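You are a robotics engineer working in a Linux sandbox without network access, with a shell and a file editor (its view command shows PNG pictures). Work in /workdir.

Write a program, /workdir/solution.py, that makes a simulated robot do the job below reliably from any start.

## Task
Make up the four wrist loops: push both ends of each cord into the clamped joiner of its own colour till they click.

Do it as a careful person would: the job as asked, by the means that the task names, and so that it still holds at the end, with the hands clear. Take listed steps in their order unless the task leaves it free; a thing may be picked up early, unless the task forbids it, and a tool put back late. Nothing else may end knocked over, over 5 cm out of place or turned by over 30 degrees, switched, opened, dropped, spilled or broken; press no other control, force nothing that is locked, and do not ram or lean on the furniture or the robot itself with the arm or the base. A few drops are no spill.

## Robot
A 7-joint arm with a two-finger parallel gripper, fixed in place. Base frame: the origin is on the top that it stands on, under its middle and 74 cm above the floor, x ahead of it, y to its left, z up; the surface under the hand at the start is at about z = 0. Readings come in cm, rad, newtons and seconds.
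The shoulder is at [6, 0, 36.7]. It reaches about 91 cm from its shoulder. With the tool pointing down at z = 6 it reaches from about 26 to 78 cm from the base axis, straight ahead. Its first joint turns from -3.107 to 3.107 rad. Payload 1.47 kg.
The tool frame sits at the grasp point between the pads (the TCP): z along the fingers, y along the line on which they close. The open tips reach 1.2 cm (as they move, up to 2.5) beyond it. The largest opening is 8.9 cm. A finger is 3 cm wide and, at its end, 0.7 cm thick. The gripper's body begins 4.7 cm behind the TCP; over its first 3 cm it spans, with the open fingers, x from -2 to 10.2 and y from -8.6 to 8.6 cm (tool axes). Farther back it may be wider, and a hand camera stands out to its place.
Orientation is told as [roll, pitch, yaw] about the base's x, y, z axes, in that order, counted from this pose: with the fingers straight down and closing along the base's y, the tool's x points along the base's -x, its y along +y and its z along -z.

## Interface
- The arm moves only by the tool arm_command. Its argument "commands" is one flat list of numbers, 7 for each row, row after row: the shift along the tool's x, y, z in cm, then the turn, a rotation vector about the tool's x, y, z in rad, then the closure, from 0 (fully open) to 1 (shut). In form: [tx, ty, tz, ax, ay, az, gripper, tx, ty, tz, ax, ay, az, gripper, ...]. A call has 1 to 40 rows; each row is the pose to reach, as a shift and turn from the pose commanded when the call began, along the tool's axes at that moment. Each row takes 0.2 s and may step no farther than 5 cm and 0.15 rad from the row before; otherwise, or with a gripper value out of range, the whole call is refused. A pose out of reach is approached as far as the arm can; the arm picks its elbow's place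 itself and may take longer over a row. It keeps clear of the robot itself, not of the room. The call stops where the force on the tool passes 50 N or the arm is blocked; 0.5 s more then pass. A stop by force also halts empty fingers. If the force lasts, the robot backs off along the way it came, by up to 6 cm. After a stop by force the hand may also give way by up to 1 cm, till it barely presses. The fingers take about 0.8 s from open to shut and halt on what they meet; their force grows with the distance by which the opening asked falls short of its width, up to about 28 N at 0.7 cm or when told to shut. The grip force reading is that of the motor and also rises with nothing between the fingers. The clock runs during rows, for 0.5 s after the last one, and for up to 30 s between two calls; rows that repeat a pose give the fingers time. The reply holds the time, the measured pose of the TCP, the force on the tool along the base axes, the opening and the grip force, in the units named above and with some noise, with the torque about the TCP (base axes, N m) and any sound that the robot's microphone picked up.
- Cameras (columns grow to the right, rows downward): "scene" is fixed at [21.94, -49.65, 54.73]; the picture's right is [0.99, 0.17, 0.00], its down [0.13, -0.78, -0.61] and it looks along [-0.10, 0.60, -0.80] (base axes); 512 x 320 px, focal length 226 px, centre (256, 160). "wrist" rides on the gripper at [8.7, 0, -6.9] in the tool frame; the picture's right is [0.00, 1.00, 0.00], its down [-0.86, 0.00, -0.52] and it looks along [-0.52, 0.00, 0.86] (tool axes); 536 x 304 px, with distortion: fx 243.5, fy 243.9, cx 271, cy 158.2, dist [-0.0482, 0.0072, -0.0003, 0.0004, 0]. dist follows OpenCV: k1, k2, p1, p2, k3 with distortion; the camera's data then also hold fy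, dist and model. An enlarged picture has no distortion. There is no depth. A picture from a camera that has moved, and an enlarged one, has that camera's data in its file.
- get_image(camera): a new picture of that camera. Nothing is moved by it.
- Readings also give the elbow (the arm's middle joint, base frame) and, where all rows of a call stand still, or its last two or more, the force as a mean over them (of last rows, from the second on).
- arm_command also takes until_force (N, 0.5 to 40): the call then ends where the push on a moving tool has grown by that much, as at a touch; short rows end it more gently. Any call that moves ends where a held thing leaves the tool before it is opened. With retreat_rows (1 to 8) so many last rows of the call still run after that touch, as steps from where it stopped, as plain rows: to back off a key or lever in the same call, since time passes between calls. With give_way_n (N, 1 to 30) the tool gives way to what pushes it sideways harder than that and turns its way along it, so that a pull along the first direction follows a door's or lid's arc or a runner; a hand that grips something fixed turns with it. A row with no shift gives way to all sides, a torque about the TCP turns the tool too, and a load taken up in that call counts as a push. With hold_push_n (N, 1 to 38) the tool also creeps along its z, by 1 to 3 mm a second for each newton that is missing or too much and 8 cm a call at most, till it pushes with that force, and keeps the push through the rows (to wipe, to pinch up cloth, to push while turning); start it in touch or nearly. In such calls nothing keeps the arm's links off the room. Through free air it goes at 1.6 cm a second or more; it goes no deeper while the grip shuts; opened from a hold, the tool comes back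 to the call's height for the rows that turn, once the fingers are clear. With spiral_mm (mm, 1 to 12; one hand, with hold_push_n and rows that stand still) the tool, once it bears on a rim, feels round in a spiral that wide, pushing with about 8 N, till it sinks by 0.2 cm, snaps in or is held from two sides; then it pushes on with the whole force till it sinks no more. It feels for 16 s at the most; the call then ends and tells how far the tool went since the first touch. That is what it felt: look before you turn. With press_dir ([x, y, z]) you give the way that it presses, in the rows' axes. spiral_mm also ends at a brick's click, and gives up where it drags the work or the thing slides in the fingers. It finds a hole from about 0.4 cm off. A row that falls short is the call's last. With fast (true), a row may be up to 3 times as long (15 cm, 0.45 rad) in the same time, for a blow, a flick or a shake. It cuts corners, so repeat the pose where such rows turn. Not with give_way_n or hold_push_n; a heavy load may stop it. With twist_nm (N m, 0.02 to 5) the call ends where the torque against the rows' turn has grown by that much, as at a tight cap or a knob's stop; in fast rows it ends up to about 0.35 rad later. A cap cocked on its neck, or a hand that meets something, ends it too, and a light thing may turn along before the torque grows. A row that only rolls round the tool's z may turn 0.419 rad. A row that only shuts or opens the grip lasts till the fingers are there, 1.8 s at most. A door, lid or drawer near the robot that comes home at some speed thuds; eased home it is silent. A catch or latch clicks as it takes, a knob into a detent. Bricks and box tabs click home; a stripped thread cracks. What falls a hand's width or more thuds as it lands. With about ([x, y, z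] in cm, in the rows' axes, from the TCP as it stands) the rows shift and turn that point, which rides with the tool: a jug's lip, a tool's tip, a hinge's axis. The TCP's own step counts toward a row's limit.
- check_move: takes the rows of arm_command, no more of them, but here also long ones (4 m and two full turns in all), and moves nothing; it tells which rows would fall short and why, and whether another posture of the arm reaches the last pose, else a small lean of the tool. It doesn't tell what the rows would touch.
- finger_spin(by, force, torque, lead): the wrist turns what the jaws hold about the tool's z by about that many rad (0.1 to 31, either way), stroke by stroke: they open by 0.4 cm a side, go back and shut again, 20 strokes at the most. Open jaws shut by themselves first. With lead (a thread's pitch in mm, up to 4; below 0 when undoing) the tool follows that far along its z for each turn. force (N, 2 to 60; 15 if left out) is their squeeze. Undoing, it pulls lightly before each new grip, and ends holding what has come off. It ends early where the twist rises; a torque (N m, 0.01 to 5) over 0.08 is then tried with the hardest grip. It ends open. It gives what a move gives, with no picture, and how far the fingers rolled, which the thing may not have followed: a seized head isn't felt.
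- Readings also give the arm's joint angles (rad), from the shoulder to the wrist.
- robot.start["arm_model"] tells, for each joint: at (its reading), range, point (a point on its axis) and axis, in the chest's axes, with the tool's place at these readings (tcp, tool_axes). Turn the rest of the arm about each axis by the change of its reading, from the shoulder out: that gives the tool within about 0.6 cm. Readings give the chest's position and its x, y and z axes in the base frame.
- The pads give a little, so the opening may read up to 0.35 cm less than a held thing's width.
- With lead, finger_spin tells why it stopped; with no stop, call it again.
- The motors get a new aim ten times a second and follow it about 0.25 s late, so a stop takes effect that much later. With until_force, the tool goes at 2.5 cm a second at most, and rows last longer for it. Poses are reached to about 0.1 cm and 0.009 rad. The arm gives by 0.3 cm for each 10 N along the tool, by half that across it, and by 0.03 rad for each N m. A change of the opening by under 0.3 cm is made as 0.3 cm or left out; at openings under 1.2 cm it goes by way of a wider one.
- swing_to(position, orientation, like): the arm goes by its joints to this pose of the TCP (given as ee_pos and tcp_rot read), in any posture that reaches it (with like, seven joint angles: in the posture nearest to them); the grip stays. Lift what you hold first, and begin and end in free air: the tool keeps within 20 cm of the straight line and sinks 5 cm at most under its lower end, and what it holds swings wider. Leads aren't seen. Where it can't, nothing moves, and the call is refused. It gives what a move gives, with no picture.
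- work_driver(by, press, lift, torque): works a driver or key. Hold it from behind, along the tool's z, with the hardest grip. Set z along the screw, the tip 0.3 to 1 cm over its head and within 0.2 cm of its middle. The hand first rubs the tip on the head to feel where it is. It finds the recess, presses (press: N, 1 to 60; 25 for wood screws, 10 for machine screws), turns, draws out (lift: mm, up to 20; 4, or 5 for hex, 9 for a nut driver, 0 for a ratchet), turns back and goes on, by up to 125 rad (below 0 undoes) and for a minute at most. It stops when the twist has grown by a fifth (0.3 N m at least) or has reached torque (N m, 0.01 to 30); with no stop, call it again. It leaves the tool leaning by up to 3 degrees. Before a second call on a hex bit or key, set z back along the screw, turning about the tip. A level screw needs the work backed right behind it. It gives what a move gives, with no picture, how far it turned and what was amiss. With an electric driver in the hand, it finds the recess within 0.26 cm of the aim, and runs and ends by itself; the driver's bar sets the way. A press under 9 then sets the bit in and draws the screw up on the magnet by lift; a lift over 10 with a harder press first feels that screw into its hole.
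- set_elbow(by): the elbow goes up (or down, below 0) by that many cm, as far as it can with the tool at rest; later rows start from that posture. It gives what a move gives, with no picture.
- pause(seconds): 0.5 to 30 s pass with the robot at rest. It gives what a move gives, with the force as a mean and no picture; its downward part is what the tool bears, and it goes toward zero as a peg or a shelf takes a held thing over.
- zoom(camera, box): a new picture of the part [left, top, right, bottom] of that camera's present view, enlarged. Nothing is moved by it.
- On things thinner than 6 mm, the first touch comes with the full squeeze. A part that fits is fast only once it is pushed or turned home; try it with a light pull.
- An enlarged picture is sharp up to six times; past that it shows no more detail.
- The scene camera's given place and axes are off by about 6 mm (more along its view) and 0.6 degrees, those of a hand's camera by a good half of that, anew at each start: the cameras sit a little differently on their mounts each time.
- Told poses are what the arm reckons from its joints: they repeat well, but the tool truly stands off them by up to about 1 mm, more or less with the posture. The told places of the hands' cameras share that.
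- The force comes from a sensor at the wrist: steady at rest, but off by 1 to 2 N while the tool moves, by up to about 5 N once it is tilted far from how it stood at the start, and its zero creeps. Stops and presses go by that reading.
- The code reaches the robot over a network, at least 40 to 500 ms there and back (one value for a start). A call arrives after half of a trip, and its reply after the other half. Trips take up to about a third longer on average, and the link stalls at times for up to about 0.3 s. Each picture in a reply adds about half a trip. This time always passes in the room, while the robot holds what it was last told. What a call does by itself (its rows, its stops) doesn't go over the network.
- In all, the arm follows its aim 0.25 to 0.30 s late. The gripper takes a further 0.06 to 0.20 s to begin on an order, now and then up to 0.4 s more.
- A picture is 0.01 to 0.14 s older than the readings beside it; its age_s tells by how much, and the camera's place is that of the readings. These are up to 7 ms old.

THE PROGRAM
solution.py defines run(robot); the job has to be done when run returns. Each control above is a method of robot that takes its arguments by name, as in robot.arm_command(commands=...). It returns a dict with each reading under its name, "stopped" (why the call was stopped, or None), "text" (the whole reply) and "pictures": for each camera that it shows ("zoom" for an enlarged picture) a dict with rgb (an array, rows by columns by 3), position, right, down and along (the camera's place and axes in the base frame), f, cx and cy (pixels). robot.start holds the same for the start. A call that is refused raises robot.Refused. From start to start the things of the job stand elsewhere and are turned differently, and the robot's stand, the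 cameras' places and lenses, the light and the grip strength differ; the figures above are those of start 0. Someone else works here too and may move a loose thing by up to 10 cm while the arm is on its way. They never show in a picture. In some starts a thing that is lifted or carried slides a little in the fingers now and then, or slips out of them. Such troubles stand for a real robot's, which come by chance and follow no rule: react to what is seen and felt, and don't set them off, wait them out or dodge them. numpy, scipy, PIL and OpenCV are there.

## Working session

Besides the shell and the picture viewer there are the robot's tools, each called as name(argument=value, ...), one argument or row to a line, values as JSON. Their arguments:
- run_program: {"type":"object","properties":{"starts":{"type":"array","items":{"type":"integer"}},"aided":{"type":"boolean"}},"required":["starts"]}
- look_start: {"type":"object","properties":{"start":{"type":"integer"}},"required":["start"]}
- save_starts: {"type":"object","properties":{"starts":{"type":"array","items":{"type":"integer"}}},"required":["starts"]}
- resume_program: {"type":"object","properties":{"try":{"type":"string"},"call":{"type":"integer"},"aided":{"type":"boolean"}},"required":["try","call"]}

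Start 0 reads:
t: 0.0
ee_pos: [36.86, -24.35, 26.6]
tcp_rot: [0.0, -0.002, 0.0]
contact_force: [0.0, 0.0, 0.0]
moment: [0.0, 0.0, 0.0]
gripper_width: 8.88
grasp_force: 0.0
joint angles: [-0.792, -0.178, 0.12, 2.417, 0.03, 0.901, 2.45]
elbow: [6.41, 0.51, 66.51]
chest position: [0.0, -0.01, 36.69]
chest axes: [[1.0, 0.0004, 0.0], [-0.0004, 1.0, 0.0], [0.0, 0.0, 1.0]]
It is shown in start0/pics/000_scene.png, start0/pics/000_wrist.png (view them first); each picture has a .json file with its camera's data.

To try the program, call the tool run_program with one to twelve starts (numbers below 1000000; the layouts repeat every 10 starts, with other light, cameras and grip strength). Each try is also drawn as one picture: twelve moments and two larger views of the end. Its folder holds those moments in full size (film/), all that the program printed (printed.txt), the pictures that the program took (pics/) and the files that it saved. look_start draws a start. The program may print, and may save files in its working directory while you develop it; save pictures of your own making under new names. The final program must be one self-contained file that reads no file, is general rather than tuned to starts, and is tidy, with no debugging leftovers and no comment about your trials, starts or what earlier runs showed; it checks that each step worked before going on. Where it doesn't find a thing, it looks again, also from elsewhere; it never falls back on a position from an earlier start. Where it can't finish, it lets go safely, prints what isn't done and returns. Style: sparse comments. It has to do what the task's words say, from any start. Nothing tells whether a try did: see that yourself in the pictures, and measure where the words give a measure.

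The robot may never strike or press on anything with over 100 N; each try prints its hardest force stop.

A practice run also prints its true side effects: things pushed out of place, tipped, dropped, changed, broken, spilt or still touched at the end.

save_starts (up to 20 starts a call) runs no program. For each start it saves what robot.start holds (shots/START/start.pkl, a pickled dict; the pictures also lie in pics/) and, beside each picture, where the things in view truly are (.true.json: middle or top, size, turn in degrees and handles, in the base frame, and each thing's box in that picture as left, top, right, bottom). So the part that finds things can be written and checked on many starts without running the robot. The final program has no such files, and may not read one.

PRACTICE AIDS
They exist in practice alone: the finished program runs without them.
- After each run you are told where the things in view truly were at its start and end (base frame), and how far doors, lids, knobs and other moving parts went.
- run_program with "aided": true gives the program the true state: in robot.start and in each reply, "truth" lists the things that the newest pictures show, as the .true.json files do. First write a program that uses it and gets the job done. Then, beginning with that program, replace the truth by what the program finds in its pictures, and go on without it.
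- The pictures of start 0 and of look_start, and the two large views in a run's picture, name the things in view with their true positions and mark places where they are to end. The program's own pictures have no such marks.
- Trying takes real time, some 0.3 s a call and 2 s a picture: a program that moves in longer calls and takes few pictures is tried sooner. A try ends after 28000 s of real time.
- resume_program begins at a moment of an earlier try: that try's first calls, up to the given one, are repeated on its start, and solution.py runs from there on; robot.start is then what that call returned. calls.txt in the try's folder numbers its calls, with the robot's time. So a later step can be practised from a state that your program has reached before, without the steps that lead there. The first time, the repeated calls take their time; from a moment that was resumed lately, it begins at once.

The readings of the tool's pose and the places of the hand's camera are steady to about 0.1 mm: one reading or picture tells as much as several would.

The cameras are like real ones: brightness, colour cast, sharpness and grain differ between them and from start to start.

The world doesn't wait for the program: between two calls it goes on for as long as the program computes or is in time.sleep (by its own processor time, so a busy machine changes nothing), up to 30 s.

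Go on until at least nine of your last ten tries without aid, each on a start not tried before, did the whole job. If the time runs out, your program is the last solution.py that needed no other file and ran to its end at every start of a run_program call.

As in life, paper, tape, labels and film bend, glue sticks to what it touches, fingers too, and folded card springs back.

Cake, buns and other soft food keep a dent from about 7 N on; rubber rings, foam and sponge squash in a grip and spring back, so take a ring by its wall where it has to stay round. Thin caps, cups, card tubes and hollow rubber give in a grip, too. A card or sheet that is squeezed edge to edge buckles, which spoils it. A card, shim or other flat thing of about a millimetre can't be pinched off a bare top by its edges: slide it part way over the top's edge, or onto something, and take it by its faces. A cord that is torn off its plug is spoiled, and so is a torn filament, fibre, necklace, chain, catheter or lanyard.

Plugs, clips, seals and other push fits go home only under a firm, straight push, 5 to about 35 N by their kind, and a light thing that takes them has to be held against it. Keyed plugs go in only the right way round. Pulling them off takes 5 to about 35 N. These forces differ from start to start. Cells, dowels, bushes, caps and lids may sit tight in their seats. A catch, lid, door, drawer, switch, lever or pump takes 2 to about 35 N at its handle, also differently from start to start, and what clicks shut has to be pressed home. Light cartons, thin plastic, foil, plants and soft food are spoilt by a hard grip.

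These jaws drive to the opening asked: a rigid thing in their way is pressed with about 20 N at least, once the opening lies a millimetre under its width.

```bash
cd /workdir; ls -laR . | head -50; cat start0/pics/*.json
```

```text
.:
total 16
drwxr-xr-x  4 agent agent 4096 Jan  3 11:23 .
drwxr-xr-x 22 root  root  4096 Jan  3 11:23 ..
drwxr-xr-x  2 agent agent 4096 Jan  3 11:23 pics
drwxr-xr-x  3 agent agent 4096 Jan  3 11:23 start0

./pics:
total 8
drwxr-xr-x 2 agent agent 4096 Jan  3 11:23 .
drwxr-xr-x 4 agent agent 4096 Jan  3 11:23 ..

./start0:
total 12
drwxr-xr-x 3 agent agent 4096 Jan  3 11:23 .
drwxr-xr-x 4 agent agent 4096 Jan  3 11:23 ..
drwxr-xr-x 2 agent agent 4096 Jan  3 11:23 pics

./start0/pics:
total 456
drwxr-xr-x 2 agent agent   4096 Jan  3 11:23 .
drwxr-xr-x 3 agent agent   4096 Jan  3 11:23 ..
-rw-r--r-- 1 agent agent    194 Jan  1  1970 000_scene.json
-rw-r--r-- 1 agent agent 238164 Jan  1  1970 000_scene.png
-rw-r--r-- 1 agent agent    274 Jan  1  1970 000_wrist.json
-rw-r--r-- 1 agent agent 207977 Jan  1  1970 000_wrist.png
{"position": [21.94, -49.65, 54.73], "right": [0.9861, 0.1664, 0.0], "down": [0.1324, -0.7844, -0.606], "along": [-0.1008, 0.5975, -0.7955], "f": 225.5, "cx": 256.0, "cy": 160.0, "age_s": 0.041}{"position": [28.24, -24.27, 33.49], "right": [-0.0002, 1.0, -0.0007], "down": [0.8557, 0.0005, 0.5176], "along": [0.5176, -0.0006, -0.8557], "f": 243.5, "cx": 271.0, "cy": 158.2, "fy": 243.9, "dist": [-0.0482, 0.0072, -0.0003, 0.0004, 0], "model": "radial", "age_s": 0.029}
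```

View /workdir/start0/pics/000_scene.png

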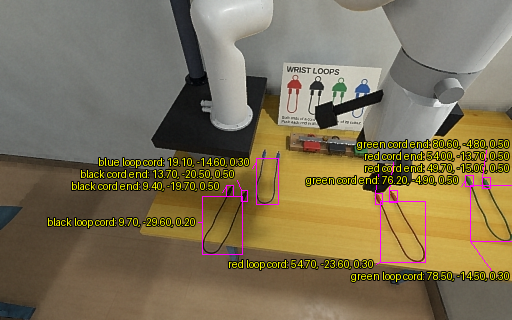

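View /workdir/start0/pics/000_wrist.png

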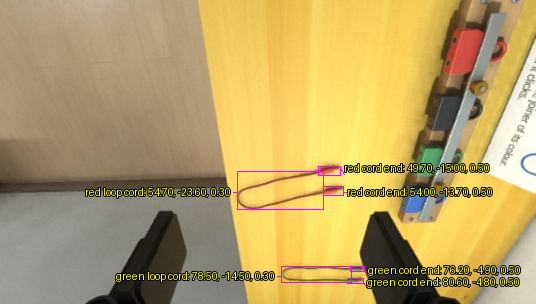

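save_starts(
  starts=[0,1,2,3,4,5,6,7,8,9],
)

```text
shots/0: start.pkl, pics/000_scene.true.json, pics/000_wrist.true.json
shots/1: start.pkl, pics/000_scene.true.json, pics/000_wrist.true.json
shots/2: start.pkl, pics/000_scene.true.json, pics/000_wrist.true.json
shots/3: start.pkl, pics/000_scene.true.json, pics/000_wrist.true.json
shots/4: start.pkl, pics/000_scene.true.json, pics/000_wrist.true.json
shots/5: start.pkl, pics/000_scene.true.json, pics/000_wrist.true.json
shots/6: start.pkl, pics/000_scene.true.json, pics/000_wrist.true.json
shots/7: start.pkl, pics/000_scene.true.json, pics/000_wrist.true.json
shots/8: start.pkl, pics/000_scene.true.json, pics/000_wrist.true.json
shots/9: start.pkl, pics/000_scene.true.json, pics/000_wrist.true.json
```

```bash
cd /workdir; ls -R shots | head -40; cat shots/0/pics/*.true.json; nproc; free -g; python3 -c "import cv2,scipy,numpy,sys;print(cv2.__version__,scipy.__version__,numpy.__version__,sys.version)"; pip list 2>/dev/null
```

```text
shots:
0
1
2
3
4
5
6
7
8
9

shots/0:
pics
start.pkl

shots/0/pics:
000_scene.json
000_scene.png
000_scene.true.json
000_wrist.json
000_wrist.png
000_wrist.true.json

shots/1:
pics
start.pkl

shots/1/pics:
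000_scene.json
000_scene.png
000_scene.true.json
000_wrist.json
000_wrist.png
000_wrist.true.json

shots/2:
pics
start.pkl

{"time_s": 0.0, "things": [{"name": "red loop cord", "centre": [54.7, -23.6, 0.3], "corners": [[50.2, -16.6, 0.5], [55.0, -30.1, 0.2], [58.2, -28.9, 0.2], [54.4, -15.3, 0.5]], "top_z": 0.5, "box": [380, 201, 425, 262]}, {"name": "red cord end", "centre": [49.7, -15.0, 0.5], "size": [1.0, 1.0, 3.5], "yaw": 17.0, "tilt": 90, "foot_top_z": [0.0, 1.0], "box": [375, 193, 382, 204]}, {"name": "red cord end", "centre": [54.0, -13.7, 0.5], "size": [1.0, 1.0, 3.5], "yaw": 17.0, "tilt": 90, "foot_top_z": [0.0, 1.0], "box": [389, 190, 397, 202]}, {"name": "black loop cord", "centre": [9.7, -29.6, 0.2], "corners": [[6.8, -35.7, 0.2], [9.7, -36.4, 0.2], [13.4, -22.1, 0.5], [9.1, -21.3, 0.5]], "top_z": 0.5, "box": [202, 196, 242, 254]}, {"name": "black cord end", "centre": [9.4, -19.7, 0.5], "size": [1.0, 1.0, 3.5], "yaw": -11.0, "tilt": 90, "foot_top_z": [0.0, 1.0], "box": [226, 185, 233, 196]}, {"name": "black cord end", "centre": [13.7, -20.5, 0.5], "size": [1.0, 1.0, 3.5], "yaw": -11.0, "tilt": 90, "foot_top_z": [0.0, 1.0], "box": [241, 190, 247, 201]}, {"name": "green loop cord", "centre": [78.5, -14.5, 0.3], "corners": [[76.9, -21.1, 0.2], [79.9, -21.2, 0.2], [80.6, -6.5, 0.5], [76.2, -6.5, 0.5]], "top_z": 0.5, "box": [470, 185, 512, 241]}, {"name": "green cord end", "centre": [76.2, -4.9, 0.5], "size": [1.0, 1.0, 3.5], "yaw": 1.0, "tilt": 90, "foot_top_z": [0.0, 1.0], "box": [465, 175, 473, 186]}, {"name": "green cord end", "centre": [80.6, -4.8, 0.5], "size": [1.0, 1.0, 3.5], "yaw": 1.0, "tilt": 90, "foot_top_z": [0.0, 1.0], "box": [482, 177, 490, 188]}, {"name": "blue loop cord", "centre": [19.1, -14.6, 0.3], "corners": [[17.9, -21.2, 0.2], [20.8, -21.1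, 0.2], [21.3, -6.6, 0.5], [16.9, -6.6, 0.5]], "top_z": 0.5, "box": [256, 158, 278, 204]}]}{"time_s": 0.0, "things": [{"name": "red loop cord", "centre": [54.7, -23.6, 0.3], "corners": [[50.2, -16.6, 0.5], [55.0, -30.1, 0.2], [58.2, -28.9, 0.2], [54.4, -15.3, 0.5]], "top_z": 0.5, "box": [237, 171, 323, 209]}, {"name": "red cord end", "centre": [49.7, -15.0, 0.5], "size": [1.0, 1.0, 3.5], "yaw": 17.0, "tilt": 90, "foot_top_z": [0.0, 1.0], "box": [318, 166, 340, 175]}, {"name": "red cord end", "centre": [54.0, -13.7, 0.5], "size": [1.0, 1.0, 3.5], "yaw": 17.0, "tilt": 90, "foot_top_z": [0.0, 1.0], "box": [323, 186, 343, 195]}, {"name": "black loop cord", "centre": [9.7, -29.6, 0.2], "corners": [[6.8, -35.7, 0.2], [9.7, -36.4, 0.2], [13.4, -22.1, 0.5], [9.1, -21.3, 0.5]], "top_z": 0.5}, {"name": "black cord end", "centre": [9.4, -19.7, 0.5], "size": [1.0, 1.0, 3.5], "yaw": -11.0, "tilt": 90, "foot_top_z": [0.0, 1.0]}, {"name": "black cord end", "centre": [13.7, -20.5, 0.5], "size": [1.0, 1.0, 3.5], "yaw": -11.0, "tilt": 90, "foot_top_z": [0.0, 1.0]}, {"name": "green loop cord", "centre": [78.5, -14.5, 0.3], "corners": [[76.9, -21.1, 0.2], [79.9, -21.2, 0.2], [80.6, -6.5, 0.5], [76.2, -6.5, 0.5]], "top_z": 0.5, "box": [281, 266, 351, 282]}, {"name": "green cord end", "centre": [76.2, -4.9, 0.5], "size": [1.0, 1.0, 3.5], "yaw": 1.0, "tilt": 90, "foot_top_z": [0.0, 1.0], "box": [350, 266, 364, 271]}, {"name": "green cord end", "centre": [80.6, -4.8, 0.5], "size": [1.0, 1.0, 3.5], "yaw": 1.0, "tilt": 90, "foot_top_z": [0.0, 1.0], "box": [347, 278, 363, 283]}, {"name": "blue loop cord", "centre": [19.1, -14.6, 0.3], "corners": [[17.9, -21.2, 0.2], [20.8, -21.1, 0.2], [21.3, -6.6, 0.5], [16.9, -6.6, 0.5]], "top_z": 0.5}]}2
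               total        used        free      shared  buff/cache   available
Mem:               3           0           3           0           0           3
Swap:              0           0           0
4.12.0 1.16.1 2.3.5 3.13.15 (main, Aug  5 2026, 12:25:43) [GCC 15.3.0]
```

```bash
cd /workdir; python3 -c "
import cv2,numpy as np,pickle,json
ims=[cv2.imread(f'shots/{i}/pics/000_scene.png') for i in range(10)]
cv2.imwrite('pics/all_scene.png',np.vstack([np.hstack(ims[i:i+3] if i<9 else [ims[9],ims[9]*0,ims[9]*0]) for i in range(0,10,3)]))
ims=[cv2.imread(f'shots/{i}/pics/000_wrist.png') for i in range(10)]
cv2.imwrite('pics/all_wrist.png',np.vstack([np.hstack(ims[i:i+3] if i<9 else [ims[9],ims[9]*0,ims[9]*0]) for i in range(0,10,3)]))
s=pickle.load(open('shots/0/start.pkl','rb'))
for k,v in s.items():
    if k=='pictures':
        for c,p in v.items(): print(c,{a:b for a,b in p.items() if a!='rgb'})
    else: print(k,v)
for i in range(10):
    s=pickle.load(open(f'shots/{i}/start.pkl','rb'))
    print(i,s['ee_pos'],s['tcp_rot'],s['pictures']['scene']['position'],s['pictures']['scene']['along'])
    seen=set()
    for c in ['scene','wrist']:
        for t in json.load(open(f'shots/{i}/pics/000_{c}.true.json'))['things']:
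            k=(t['name'],tuple(t['centre']))
            if k in seen: continue
            seen.add(k); print('   ',t['name'],t['centre'],t.get('size'),t.get('yaw'))
"
```

```text
stopped None
text t: 0.0
ee_pos: [36.86, -24.35, 26.6]
tcp_rot: [0.0, -0.002, 0.0]
contact_force: [0.0, 0.0, 0.0]
moment: [0.0, 0.0, 0.0]
gripper_width: 8.88
grasp_force: 0.0
joint angles: [-0.792, -0.178, 0.12, 2.417, 0.03, 0.901, 2.45]
elbow: [6.41, 0.51, 66.51]
chest position: [0.0, -0.01, 36.69]
chest axes: [[1.0, 0.0004, 0.0], [-0.0004, 1.0, 0.0], [0.0, 0.0, 1.0]]
t 0.0
ee_pos [36.86, -24.35, 26.6]
tcp_rot [0.0, -0.002, 0.0]
contact_force [0.0, 0.0, 0.0]
moment [0.0, 0.0, 0.0]
gripper_width 8.88
grasp_force 0.0
joint angles [-0.792, -0.178, 0.12, 2.417, 0.03, 0.901, 2.45]
elbow [6.41, 0.51, 66.51]
chest position [0.0, -0.01, 36.69]
chest axes [[1.0, 0.0004, 0.0], [-0.0004, 1.0, 0.0], [0.0, 0.0, 1.0]]
scene {'position': array([ 21.94, -49.65,  54.73]), 'right': array([0.9861, 0.1664, 0.    ]), 'down': array([ 0.1324, -0.7844, -0.606 ]), 'along': array([-0.1008,  0.5975, -0.7955]), 'f': 225.5, 'cx': 256.0, 'cy': 160.0, 'age_s': 0.041}
wrist {'position': array([ 28.24, -24.27,  33.49]), 'right': array([-2.e-04,  1.e+00, -7.e-04]), 'down': array([8.557e-01, 5.000e-04, 5.176e-01]), 'along': array([ 5.176e-01, -6.000e-04, -8.557e-01]), 'f': 243.5, 'cx': 271.0, 'cy': 158.2, 'fy': 243.9, 'dist': array([-0.0482,  0.0072, -0.0003,  0.0004,  0.    ]), 'model': 'radial', 'age_s': 0.029}
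arm_model {'at': [-0.79203, -0.1782, 0.12008, 2.41763, 0.02915, 0.89989, 2.45009], 'range': [[-3.05433, 3.05433], [-2.02458, 2.05949], [-3.05433, 3.05433], [-0.05236, 3.15905], [-3.05433, 3.05433], [-1.65806, 3.10669], [-3.05433, 3.05433]], 'point': [[6.0, 0.0, 0.0], [6.0, 0.0, 0.0], [2.35, 3.7, 28.84], [6.4, 0.49, 29.76], [30.94, -19.52, 14.57], [30.94, -19.52, 14.57], [36.81, -24.36, 4.88]], 'axis': [[0.0, 0.0, 1.0], [0.7118, 0.7024, 0.0], [-0.1245, 0.1262, 0.9842], [0.6238, 0.7813, -0.0212], [0.6043, -0.4994, -0.6208], [0.638, 0.77, 0.0016], [0.0019, 0.0006, -1.0]], 'slides': [False, False, False, False, False, False, False], 'tcp': [36.84, -24.35, -10.1], 'tool_axes': [[-1.0, 0.0004, -0.0019], [0.0004, 1.0, 0.0006], [0.0019, 0.0006, -1.0]]}
0 [36.86, -24.35, 26.6] [0.0, -0.002, 0.0] [ 21.94 -49.65  54.73] [-0.1008  0.5975 -0.7955]
    red loop cord [54.7, -23.6, 0.3] None None
    red cord end [49.7, -15.0, 0.5] [1.0, 1.0, 3.5] 17.0
    red cord end [54.0, -13.7, 0.5] [1.0, 1.0, 3.5] 17.0
    black loop cord [9.7, -29.6, 0.2] None None
    black cord end [9.4, -19.7, 0.5] [1.0, 1.0, 3.5] -11.0
    black cord end [13.7, -20.5, 0.5] [1.0, 1.0, 3.5] -11.0
    green loop cord [78.5, -14.5, 0.3] None None
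    green cord end [76.2, -4.9, 0.5] [1.0, 1.0, 3.5] 1.0
    green cord end [80.6, -4.8, 0.5] [1.0, 1.0, 3.5] 1.0
    blue loop cord [19.1, -14.6, 0.3] None None
1 [52.97, 6.62, 25.72] [0.0, 0.0, 0.0] [ 22.45 -64.81  70.45] [ 0.507   0.2168 -0.8343]
    red loop cord [49.5, -30.7, 0.3] None None
    red cord end [47.8, -20.9, 0.5] [1.0, 1.0, 3.5] -3.0
    red cord end [52.2, -21.2, 0.5] [1.0, 1.0, 3.5] -3.0
    black loop cord [10.0, -29.9, 0.3] None None
    black cord end [5.9, -20.8, 0.5] [1.0, 1.0, 3.5] 12.0
    black cord end [10.2, -19.9, 0.5] [1.0, 1.0, 3.5] 12.0
    green loop cord [70.8, -35.4, 0.3] None None
    green cord end [67.8, -25.9, 0.5] [1.0, 1.0, 3.5] 5.0
    green cord end [72.1, -25.5, 0.5] [1.0, 1.0, 3.5] 5.0
    blue loop cord [18.6, -15.2, 0.3] None None
    wrist loop card [46.5, 8.1, 9.0] [30.0, 13.3, 17.9] -8.0
2 [35.47, -37.47, 27.18] [-0.002, 0.0, 0.002] [ 22.08 -64.65  54.74] [ 0.1318  0.6072 -0.7836]
    red loop cord [61.6, -16.3, 0.3] None None
    red cord end [64.8, -6.9, 0.5] [1.0, 1.0, 3.5] -32.0
    black loop cord [8.8, -24.5, 0.3] None None
    black cord end [11.3, -14.8, 0.5] [1.0, 1.0, 3.5] -27.0
    black cord end [15.2, -16.8, 0.5] [1.0, 1.0, 3.5] -27.0
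    green loop cord [77.8, -8.7, 0.3] None None
    green cord end [75.0, 0.8, 0.5] [1.0, 1.0, 3.5] 4.0
    blue loop cord [35.7, -18.3, 0.3] None None
    blue cord end [31.4, -9.4, 0.5] [1.0, 1.0, 3.5] 13.0
    blue cord end [35.7, -8.4, 0.5] [1.0, 1.0, 3.5] 13.0
3 [11.48, -33.74, 32.85] [0.0, 0.0, -0.002] [  5.18 -64.65  54.76] [ 0.3039  0.5983 -0.7414]
    red loop cord [48.1, -36.2, 0.3] None None
    red cord end [47.7, -26.3, 0.5] [1.0, 1.0, 3.5] -11.0
    red cord end [52.0, -27.1, 0.5] [1.0, 1.0, 3.5] -11.0
    black loop cord [8.9, -32.7, 0.2] None None
    black cord end [6.7, -23.0, 0.5] [1.0, 1.0, 3.5] 0.0
    black cord end [11.1, -23.0, 0.5] [1.0, 1.0, 3.5] 0.0
    green loop cord [74.6, -26.0, 0.3] None None
    green cord end [71.6, -16.5, 0.5] [1.0, 1.0, 3.5] 5.0
    green cord end [76.0, -16.2, 0.5] [1.0, 1.0, 3.5] 5.0
    blue loop cord [29.6, -33.4, 0.3] None None
    blue cord end [23.5, -25.6, 0.5] [1.0, 1.0, 3.5] 25.0
    blue cord end [27.5, -23.7, 0.5] [1.0, 1.0, 3.5] 25.0
4 [21.95, -47.63, 28.69] [0.002, 0.0, -0.002] [ 39.82 -49.9   54.65] [-0.3171  0.1799 -0.9312]
    red loop cord [35.1, -21.7, 0.2] None None
    red cord end [25.9, -25.6, 0.5] [1.0, 1.0, 3.5] 100.0
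    red cord end [25.2, -21.3, 0.5] [1.0, 1.0, 3.5] 100.0
    black loop cord [15.3, -73.3, 0.3] None None
    black cord end [5.4, -72.4, 0.5] [1.0, 1.0, 3.5] 72.0
    black cord end [6.8, -68.2, 0.5] [1.0, 1.0, 3.5] 72.0
    green loop cord [26.4, -8.3, 0.3] None None
    green cord end [16.5, -8.0, 0.5] [1.0, 1.0, 3.5] 75.0
    blue loop cord [17.2, -52.6, 0.3] None None
    blue cord end [10.6, -60.0, 0.5] [1.0, 1.0, 3.5] 125.0
    blue cord end [8.0, -56.5, 0.5] [1.0, 1.0, 3.5] 125.0
    wrist loop card [-11.7, -43.5, 9.0] [30.0, 13.3, 17.9] 92.0
5 [45.5, 8.51, 27.59] [0.0, 0.0, 0.0] [ 22.23 -64.6   54.83] [ 0.392   0.6741 -0.626 ]
    red loop cord [75.2, -8.9, 0.3] None None
    red cord end [67.7, -2.5, 0.5] [1.0, 1.0, 3.5] 36.0
    red cord end [71.2, 0.1, 0.5] [1.0, 1.0, 3.5] 36.0
    black loop cord [19.4, -18.0, 0.3] None None
    green loop cord [71.5, -24.6, 0.3] None None
    blue loop cord [31.9, -33.3, 0.2] None None
    blue cord end [26.0, -25.3, 0.5] [1.0, 1.0, 3.5] 23.0
    blue cord end [30.1, -23.5, 0.5] [1.0, 1.0, 3.5] 23.0
    wrist loop card [49.0, 11.6, 9.0] [30.0, 13.3, 17.9] 4.0
6 [23.92, -45.66, 30.9] [-0.002, 0.0, 0.002] [ 39.96 -64.55  54.82] [-0.0707  0.7694 -0.6348]
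    red loop cord [61.2, -2.1, 0.3] None None
    red cord end [56.9, 6.9, 0.5] [1.0, 1.0, 3.5] 12.0
    red cord end [61.2, 7.8, 0.5] [1.0, 1.0, 3.5] 12.0
    black loop cord [8.9, -27.3, 0.3] None None
    black cord end [4.2, -18.6, 0.5] [1.0, 1.0, 3.5] 15.0
    black cord end [8.5, -17.4, 0.5] [1.0, 1.0, 3.5] 15.0
    green loop cord [70.8, -7.2, 0.3] None None
    green cord end [64.0, 0.0, 0.5] [1.0, 1.0, 3.5] 30.0
    green cord end [67.6, 2.2, 0.5] [1.0, 1.0, 3.5] 32.0
    blue loop cord [18.4, -24.8, 0.3] None None
    blue cord end [20.1, -15.0, 0.5] [1.0, 1.0, 3.5] -23.0
    blue cord end [24.2, -16.7, 0.5] [1.0, 1.0, 3.5] -23.0
7 [45.79, 6.68, 28.27] [0.0, 0.0, 0.001] [ 22.29 -64.62  54.87] [ 0.501   0.6576 -0.5626]
    red loop cord [65.3, -29.3, 0.2] None None
    red cord end [58.7, -21.9, 0.5] [1.0, 1.0, 3.5] 28.0
    red cord end [62.6, -19.8, 0.5] [1.0, 1.0, 3.5] 28.0
    black loop cord [17.9, -16.7, 0.3] None None
    black cord end [14.3, -7.5, 0.5] [1.0, 1.0, 3.5] 9.0
    green loop cord [78.4, -12.3, 0.3] None None
    green cord end [74.0, -3.4, 0.5] [1.0, 1.0, 3.5] 14.0
    green cord end [78.3, -2.4, 0.5] [1.0, 1.0, 3.5] 14.0
    blue loop cord [21.2, -8.6, 0.4] None None
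    wrist loop card [42.2, 16.2, 9.0] [30.0, 13.3, 17.9] 1.0
8 [39.56, -19.06, 28.1] [0.0, -0.002, -0.002] [  5.17 -49.63  54.77] [ 0.2873  0.6355 -0.7167]
    red loop cord [57.7, -4.1, 0.3] None None
    red cord end [60.7, 5.4, 0.5] [1.0, 1.0, 3.5] -31.0
    black loop cord [7.6, -23.9, 0.3] None None
    black cord end [13.0, -15.5, 0.5] [1.0, 1.0, 3.5] -20.0
    green loop cord [72.5, -19.7, 0.3] None None
    green cord end [70.9, -9.9, 0.5] [1.0, 1.0, 3.5] -3.0
    green cord end [75.3, -10.1, 0.5] [1.0, 1.0, 3.5] -3.0
    blue loop cord [19.9, -30.0, 0.2] None None
    wrist loop card [37.6, 16.4, 9.0] [30.0, 13.3, 17.9] 6.0
9 [48.83, 21.51, 26.24] [0.0, 0.0, 0.0] [ 40.21 -64.59  54.83] [ 0.3482  0.7011 -0.6222]
    red loop cord [61.1, -7.3, 0.3] None None
    red cord end [53.5, -0.9, 0.5] [1.0, 1.0, 3.5] 37.0
    red cord end [57.0, 1.7, 0.5] [1.0, 1.0, 3.5] 37.0
    black loop cord [21.0, -21.8, 0.3] None None
    black cord end [16.1, -13.2, 0.5] [1.0, 1.0, 3.5] 17.0
    black cord end [20.3, -11.9, 0.5] [1.0, 1.0, 3.5] 17.0
    green loop cord [78.8, -14.7, 0.2] None None
    green cord end [74.9, -5.5, 0.5] [1.0, 1.0, 3.5] 10.0
    blue loop cord [35.0, -25.0, 0.2] None None
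    blue cord end [35.8, -15.1, 0.5] [1.0, 1.0, 3.5] -18.0
    wrist loop card [29.3, 22.0, 9.0] [30.0, 13.3, 17.9] 16.0
```

View /workdir/pics/all_scene.png

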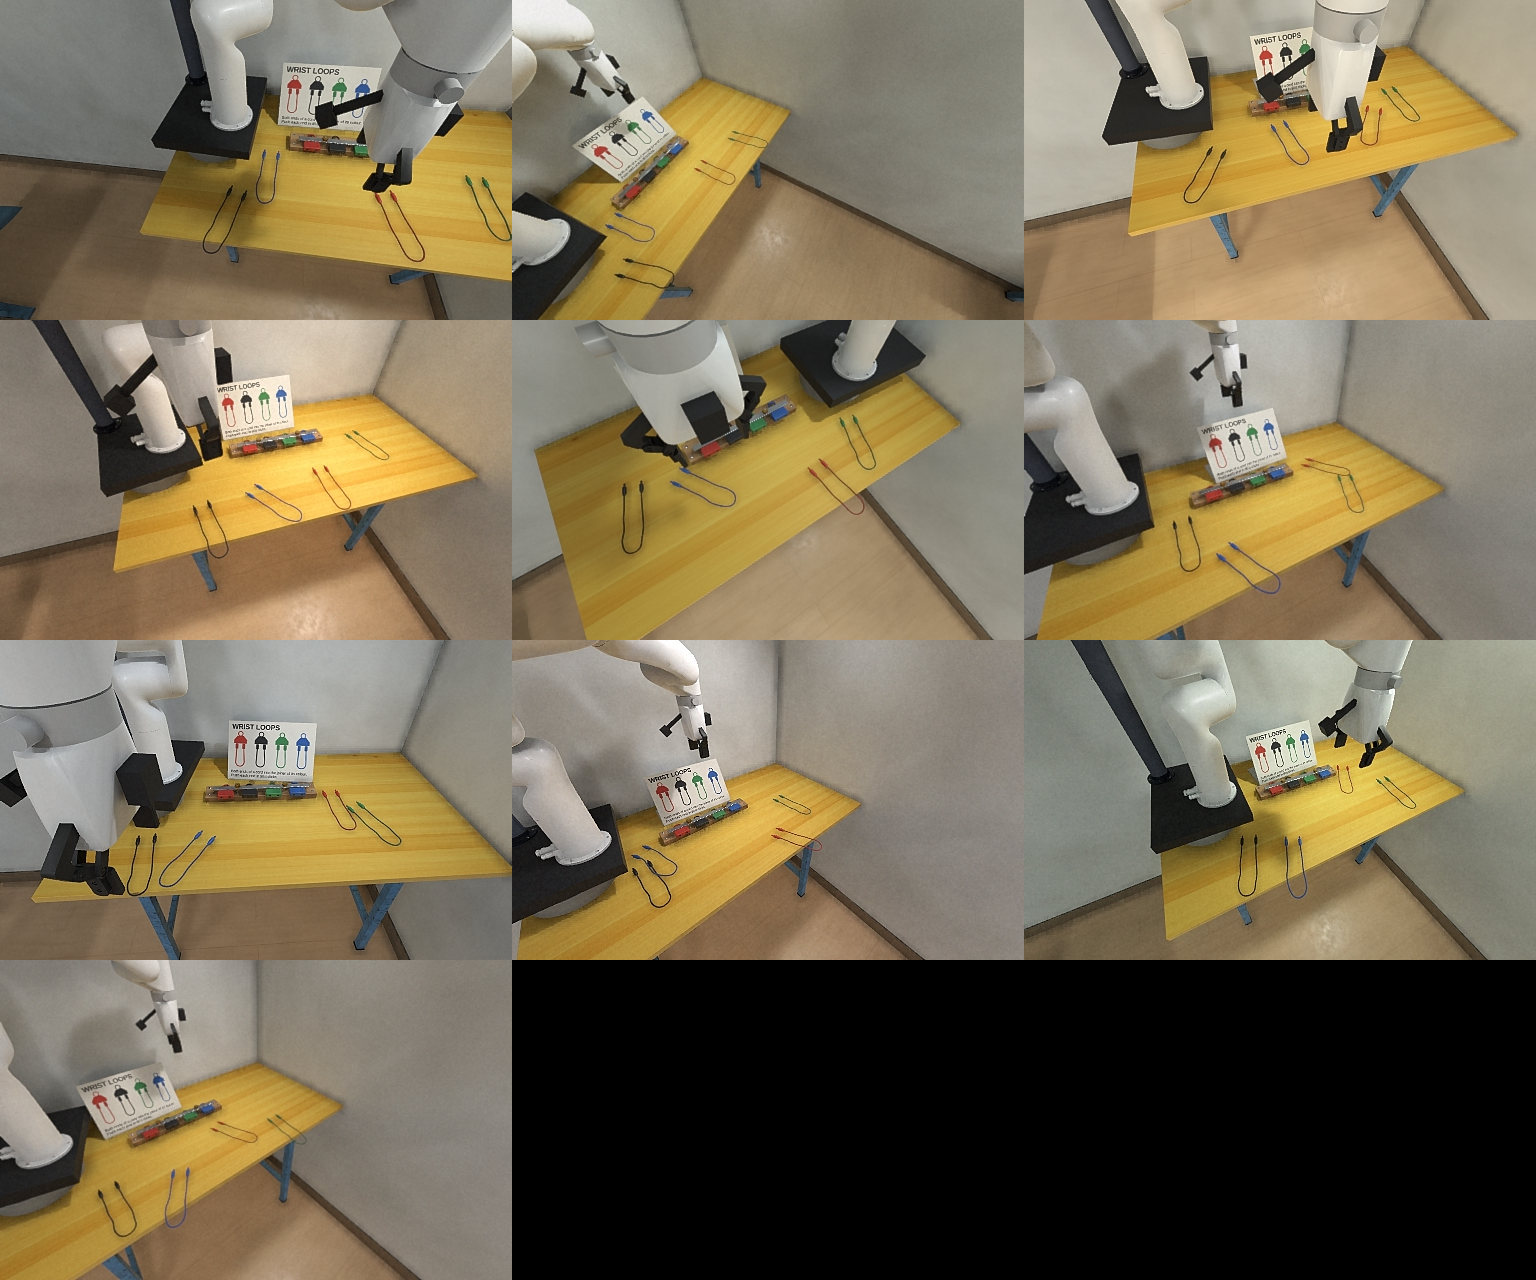

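View /workdir/pics/all_wrist.png

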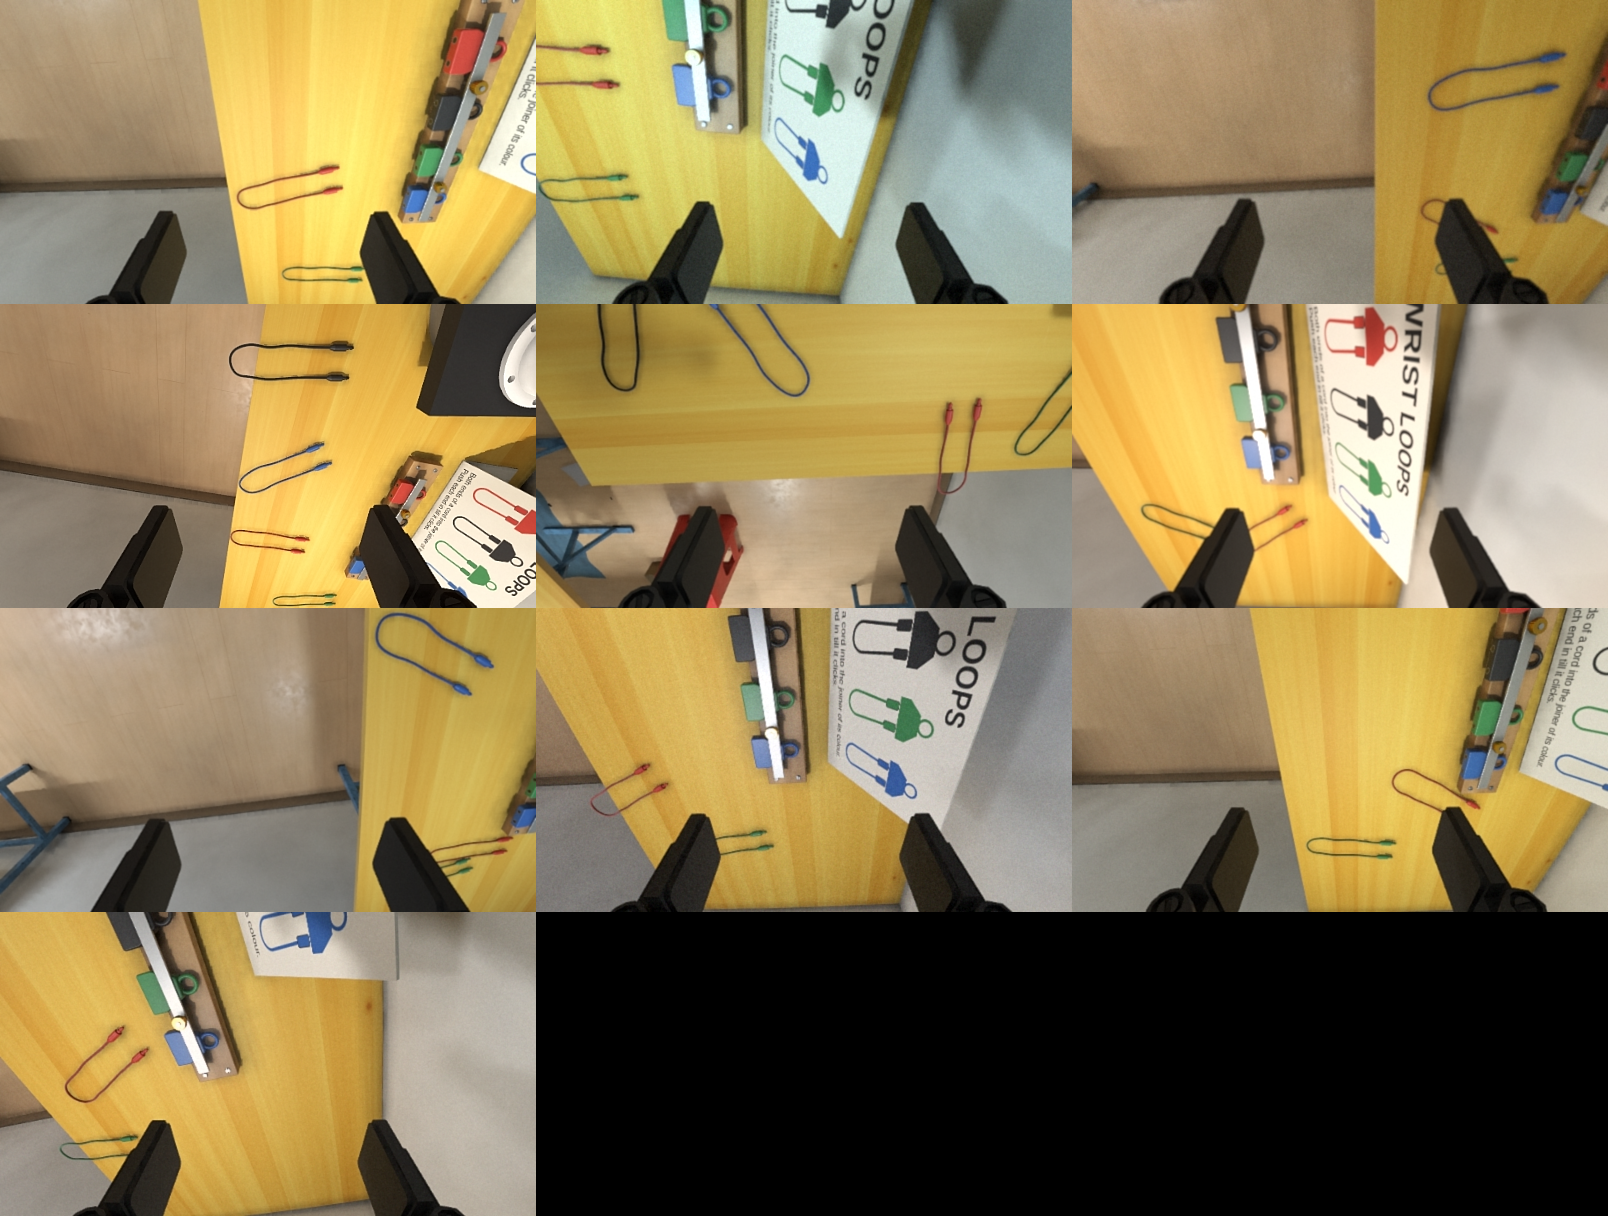

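```bash
cd /workdir; cat > lib.py <<'EOF'
import numpy as np, cv2
from scipy.spatial.transform import Rotation as Rot
R0=np.diag([-1.,1,-1])
def rot(rpy): return Rot.from_euler('xyz',rpy).as_matrix()@R0
def rpy(R): return Rot.from_matrix(R@R0).as_euler('xyz')
def rays(p,uv):
    uv=np.atleast_2d(np.array(uv,float))
    K=np.array([[p['f'],0,p['cx']],[0,p.get('fy',p['f']),p['cy']],[0,0,1]])
    n=cv2.undistortPoints(uv[:,None],K,np.array(p.get('dist',np.zeros(5)),float))[:,0]
    return n[:,:1]*np.array(p['right'])+n[:,1:]*np.array(p['down'])+np.array(p['along'])
def onplane(p,uv,z):
    d=rays(p,uv); o=np.array(p['position'])
    return o+d*((z-o[2])/d[:,2])[:,None]
def proj(p,X):
    X=np.atleast_2d(np.array(X,float))-np.array(p['position'])
    z=X@np.array(p['along']); x=X@np.array(p['right'])/z; y=X@np.array(p['down'])/z
    k1,k2,p1,p2,k3=p.get('dist',np.zeros(5))
    r=x*x+y*y; s=1+k1*r+k2*r*r+k3*r**3
    return np.stack([p['f']*(x*s+2*p1*x*y+p2*(r+2*x*x))+p['cx'],p.get('fy',p['f'])*(y*s+p1*(r+2*y*y)+2*p2*x*y)+p['cy']],-1)
EOF
python3 -c "
from lib import *
import pickle
s=pickle.load(open('shots/0/start.pkl','rb'))
p=s['pictures']['wrist']
print(onplane(p,[[462,50],[445,112],[430,162],[418,200]],2))
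"
```

```text
[[31.80933924 -0.89661677  2.        ]
 [39.8081392  -0.18559307  2.        ]
 [47.96802274  0.43361178  2.        ]
 [55.66745542  0.98623467  2.        ]]
```

look_start(
  start=7,
)

```text
t: 0.0
ee_pos: [45.79, 6.68, 28.27]
tcp_rot: [0.0, 0.0, 0.001]
contact_force: [0.0, 0.0, 0.0]
moment: [0.0, 0.0, 0.0]
gripper_width: 8.87
grasp_force: 0.1
joint angles: [1.524, -0.569, -1.23, 2.32, -0.602, 1.114, -2.498]
elbow: [10.29, -14.52, 62.31]
chest position: [-0.01, -0.01, 36.69]
chest axes: [[1.0, 0.0005, 0.0], [-0.0005, 1.0, 0.0], [0.0, 0.0, 1.0]]
pictures: runs/002_start7/pics/000_scene.png, runs/002_start7/pics/000_wrist.png
```

View /workdir/runs/002_start7/pics/000_scene.png

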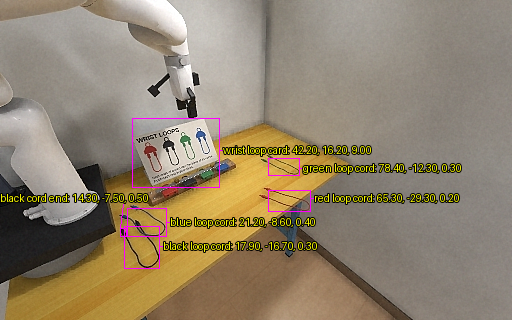

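```bash
cd /workdir; cat > solution.py <<'EOF'
import numpy as np, cv2, pickle
from scipy.spatial.transform import Rotation as Rot
R0=np.diag([-1.,1,-1])
def rot(rpy): return Rot.from_euler('xyz',rpy).as_matrix()@R0
class Arm:
    def __init__(s,robot):
        s.r=robot; s.last=robot.start
        s.p=np.array(robot.start['ee_pos']); s.R=rot(robot.start['tcp_rot']); s.g=0.
    def go(s,p,R=None,g=None,step=4.,**kw):
        p=np.array(p,float); R=s.R if R is None else R; g=s.g if g is None else g
        d=s.R.T@(p-s.p); w=Rot.from_matrix(s.R.T@R).as_rotvec()
        n=int(max(1,np.ceil(np.linalg.norm(d)/step),np.ceil(np.linalg.norm(w)/.14)))
        rows=[[*(d*k/n),*(w*k/n),g] for k in range(1,n+1)]
        o=s.r.arm_command(commands=[float(x) for r in rows for x in r],**kw)
        s.p,s.R,s.g=p,R,g; s.last=o
        print('go',p,o['ee_pos'],o['tcp_rot'],o['stopped'],list(o['pictures']),o['t'])
        return o
def tool(yaw,tilt=0):
    return Rot.from_euler('z',yaw).as_matrix()@Rot.from_euler('y',-tilt).as_matrix()@R0
def run(robot):
    a=Arm(robot); log=[]
    def pic(box=None):
        o=robot.get_image(camera='wrist') if box is None else robot.zoom(camera='wrist',box=box)
        log.append(o); 
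        if len(log)<3: print(o['text'], o.keys(), {k:v for k,v in list(o['pictures'].values())[0].items() if k!='rgb'})
    print(robot.start.get('truth'))
    Y=np.pi/2+0.08
    o=a.go([44,-12,25],tool(Y)); print(o['text']); pic()
    a.go([36,-8,8],tool(Y)); pic(); pic([134,76,402,228])
    a.go([32,-7,3.5],tool(Y)); pic(); pic([180,90,360,200])
    a.go([32,-7,3.5],tool(Y,0.5)); pic(); pic([180,90,360,200])
    a.go([40,-7,3.5],tool(Y,0.5)); pic(); pic([180,90,360,200])
    a.go([40,-7,10],tool(Y))
    a.go([32,-1,7],tool(Y,-0.3)); pic(); pic([180,60,360,200])
    a.go([49.7,-15,8],tool(np.pi/2+0.3))
    a.go([49.7,-15,4],tool(np.pi/2+0.3)); pic(); pic([180,90,360,220])
    a.go([49.7,-15,5],tool(0.3)); pic(); pic([180,90,360,220])
    a.go([49.7,-15,5],tool(0.3),g=1); pic()
    robot.zoom(camera='scene',box=[270,110,430,210])
    pickle.dump(log,open('log.pkl','wb'))
EOF
```

```text
(no output)
```

run_program(
  starts=[0],
  aided=true,
)

```text
start 0: the program ran to its end; ended at 26 s after 28 calls; force stops 0; side effects: none; picture: runs/003_start0/film.png
truly, at the start (base frame, cm): red loop cord middle [54.7, -23.6, 0.3]; red cord end middle [49.7, -15.0, 0.5], turned 17.0 degrees; red cord end middle [54.0, -13.7, 0.5], turned 17.0 degrees; black loop cord middle [9.7, -29.6, 0.2]; black cord end middle [9.4, -19.7, 0.5], turned -11.0 degrees; black cord end middle [13.7, -20.5, 0.5], turned -11.0 degrees; green loop cord middle [78.5, -14.5, 0.3]; green cord end middle [76.2, -4.9, 0.5], turned 1.0 degrees; green cord end middle [80.6, -4.8, 0.5], turned 1.0 degrees; blue loop cord middle [19.1, -14.6, 0.3]
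truly, at the end (base frame, cm): red loop cord middle [54.7, -23.6, 0.3]; red cord end middle [49.7, -15.0, 0.5], turned 17.0 degrees; red cord end middle [54.0, -13.7, 0.5], turned 17.0 degrees; black loop cord middle [9.7, -29.6, 0.2]; black cord end middle [9.4, -19.7, 0.5], turned -11.0 degrees; black cord end middle [13.7, -20.5, 0.5], turned -11.0 degrees; green loop cord middle [78.5, -14.5, 0.3]; green cord end middle [76.2, -4.9, 0.5], turned 1.0 degrees; green cord end middle [80.6, -4.8, 0.5], turned 1.0 degrees; blue loop cord middle [19.1, -14.6, 0.3]; blue cord end middle [21.3, -4.9, 0.5], turned 0.0 degrees; wrist loop card middle [34.2, 16.2, 9.0], turned 3.0 degrees
5, 0.5], [76.2, -6.5, 0.5]], 'top_z': 0.5}, {'name': 'green cord end', 'centre': [76.2, -4.9, 0.5], 'size': [1.0, 1.0, 3.5], 'yaw': 1.0, 'tilt': 90, 'foot_top_z': [0.0, 1.0]}, {'name': 'green cord end', 'centre': [80.6, -4.8, 0.5], 'size': [1.0, 1.0, 3.5], 'yaw': 1.0, 'tilt': 90, 'foot_top_z': [0.0, 1.0]}, {'name': 'blue loop cord', 'centre': [19.1, -14.6, 0.3], 'corners': [[17.9, -21.2, 0.2], [20.8, -21.1, 0.2], [21.3, -6.6, 0.5], [16.9, -6.6, 0.5]], 'top_z': 0.5}]
go [ 44. -12.  25.] [44.02, -11.98, 25.03] [0.0, 0.0, 1.651] None [] 3.4
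t: 3.4
ee_pos: [44.02, -11.98, 25.03]
tcp_rot: [0.0, 0.0, 1.651]
contact_force: [0.1, 0.2, 0.0]
moment: [-0.03, 0.0, 0.01]
gripper_width: 8.88
grasp_force: 0.0
joint angles: [-0.482, -0.133, 0.173, 2.421, 0.031, 0.852, 1.161]
elbow: [7.49, 0.18, 66.38]
joints allow a turn about the tool's z of: [1.92, -4.189]
chest position: [0.0, -0.01, 36.69]
chest axes: [[1.0, 0.0, 0.0], [0.0, 1.0, 0.0], [0.0, 0.0, 1.0]]
taken dict_keys(['stopped', 'text', 'taken', 'truth', 'pictures']) {'position': array([ 44.65, -20.53,  31.9 ]), 'right': array([-0.9968, -0.0798,  0.0017]), 'down': array([-0.0675,  0.854 ,  0.5159]), 'along': array([-0.0427,  0.5141, -0.8566]), 'f': 243.5, 'cx': 271.0, 'cy': 158.2, 'fy': 243.9, 'dist': array([-0.0482,  0.0072, -0.0003,  0.0004,  0.    ]), 'model': 'radial', 'age_s': 0.051}
go [36. -8.  8.] [36.01, -7.96, 8.06] [0.0, 0.002, 1.649] None [] 5.4
taken dict_keys(['stopped', 'text', 'taken', 'truth', 'pictures']) {'position': array([ 36.57, -16.53,  14.96]), 'right': array([-0.9969, -0.0787,  0.0025]), 'down': array([-0.0662,  0.8544,  0.5154]), 'along': array([-0.0427,  0.5136, -0.857 ]), 'f': 243.5, 'cx': 271.0, 'cy': 158.2, 'fy': 243.9, 'dist': array([-0.0482,  0.0072, -0.0003,  0.0004,  0.    ]), 'model': 'radial', 'age_s': 0.032}
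go [32.  -7.   3.5] [32.0, -7.0, 3.48] [0.0, 0.002, 1.649] None [] 7.2
go [32.  -7.   3.5] [31.96, -6.99, 3.58] [0.0, -0.498, 1.653] None [] 9.5
go [40.  -7.   3.5] [40.07, -7.01, 3.48] [0.002, -0.497, 1.651] None [] 11.3
go [40. -7. 10.] [39.96, -6.97, 9.97] [0.0, 0.003, 1.647] None [] 13.9
go [32. -1.  7.] [31.97, -0.99, 7.0] [-0.002, 0.299, 1.653] None [] 15.5
go [ 49.7 -15.    8. ] [49.76, -14.98, 8.01] [0.003, -0.005, 1.867] None [] 18.1
go [ 49.7 -15.    4. ] [49.7, -15.02, 3.99] [0.003, -0.003, 1.866] None [] 19.0
go [ 49.7 -15.    5. ] [49.69, -15.04, 4.95] [0.002, -0.004, 0.3] None [] 22.8
go [ 49.7 -15.    5. ] [49.73, -15.03, 5.02] [0.0, -0.004, 0.304] None [] 25.3
```

```bash
cd /workdir; ls runs/003_start0 runs/003_start0/*/; cat runs/003_start0/calls.txt | cut -c1-150
```

```text
runs/003_start0:
calls.txt
film
film.png
log.pkl
pics
printed.txt
solution.py

runs/003_start0/film/:
00_0s.png
01_0s.png
02_5s.png
03_5s.png
04_11s.png
05_11s.png
06_18s.png
07_18s.png
08_23s.png
09_23s.png
10_26s.png
11_26s.png

runs/003_start0/pics/:
000_scene.json
000_scene.png
000_wrist.json
000_wrist.png
002_wrist.json
002_wrist.png
005_wrist.json
005_wrist.png
006_zoom.json
006_zoom.png
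008_wrist.json
008_wrist.png
009_zoom.json
009_zoom.png
011_wrist.json
011_wrist.png
012_zoom.json
012_zoom.png
015_wrist.json
015_wrist.png
016_zoom.json
016_zoom.png
019_wrist.json
019_wrist.png
020_zoom.json
020_zoom.png
024_wrist.json
024_wrist.png
025_zoom.json
025_zoom.png
027_wrist.json
027_wrist.png
028_zoom.json
028_zoom.png
031_wrist.json
031_wrist.png
032_zoom.json
032_zoom.png
1 3.4 s arm_command
2 3.6 s get_image
3 5.4 s arm_command
4 5.7 s get_image
5 6.0 s zoom
6 7.2 s arm_command
7 7.5 s get_image
8 7.8 s zoom
9 9.5 s arm_command
10 9.7 s get_image
11 10.1 s zoom
12 11.3 s arm_command
13 11.5 s get_image
14 11.9 s zoom
15 13.9 s arm_command
16 15.5 s arm_command
17 15.7 s get_image
18 16.0 s zoom
19 18.1 s arm_command
20 19.0 s arm_command
21 19.2 s get_image
22 19.6 s zoom
23 22.8 s arm_command
24 23.1 s get_image
25 23.4 s zoom
26 25.3 s arm_command
27 25.5 s get_image
28 25.8 s zoom
```

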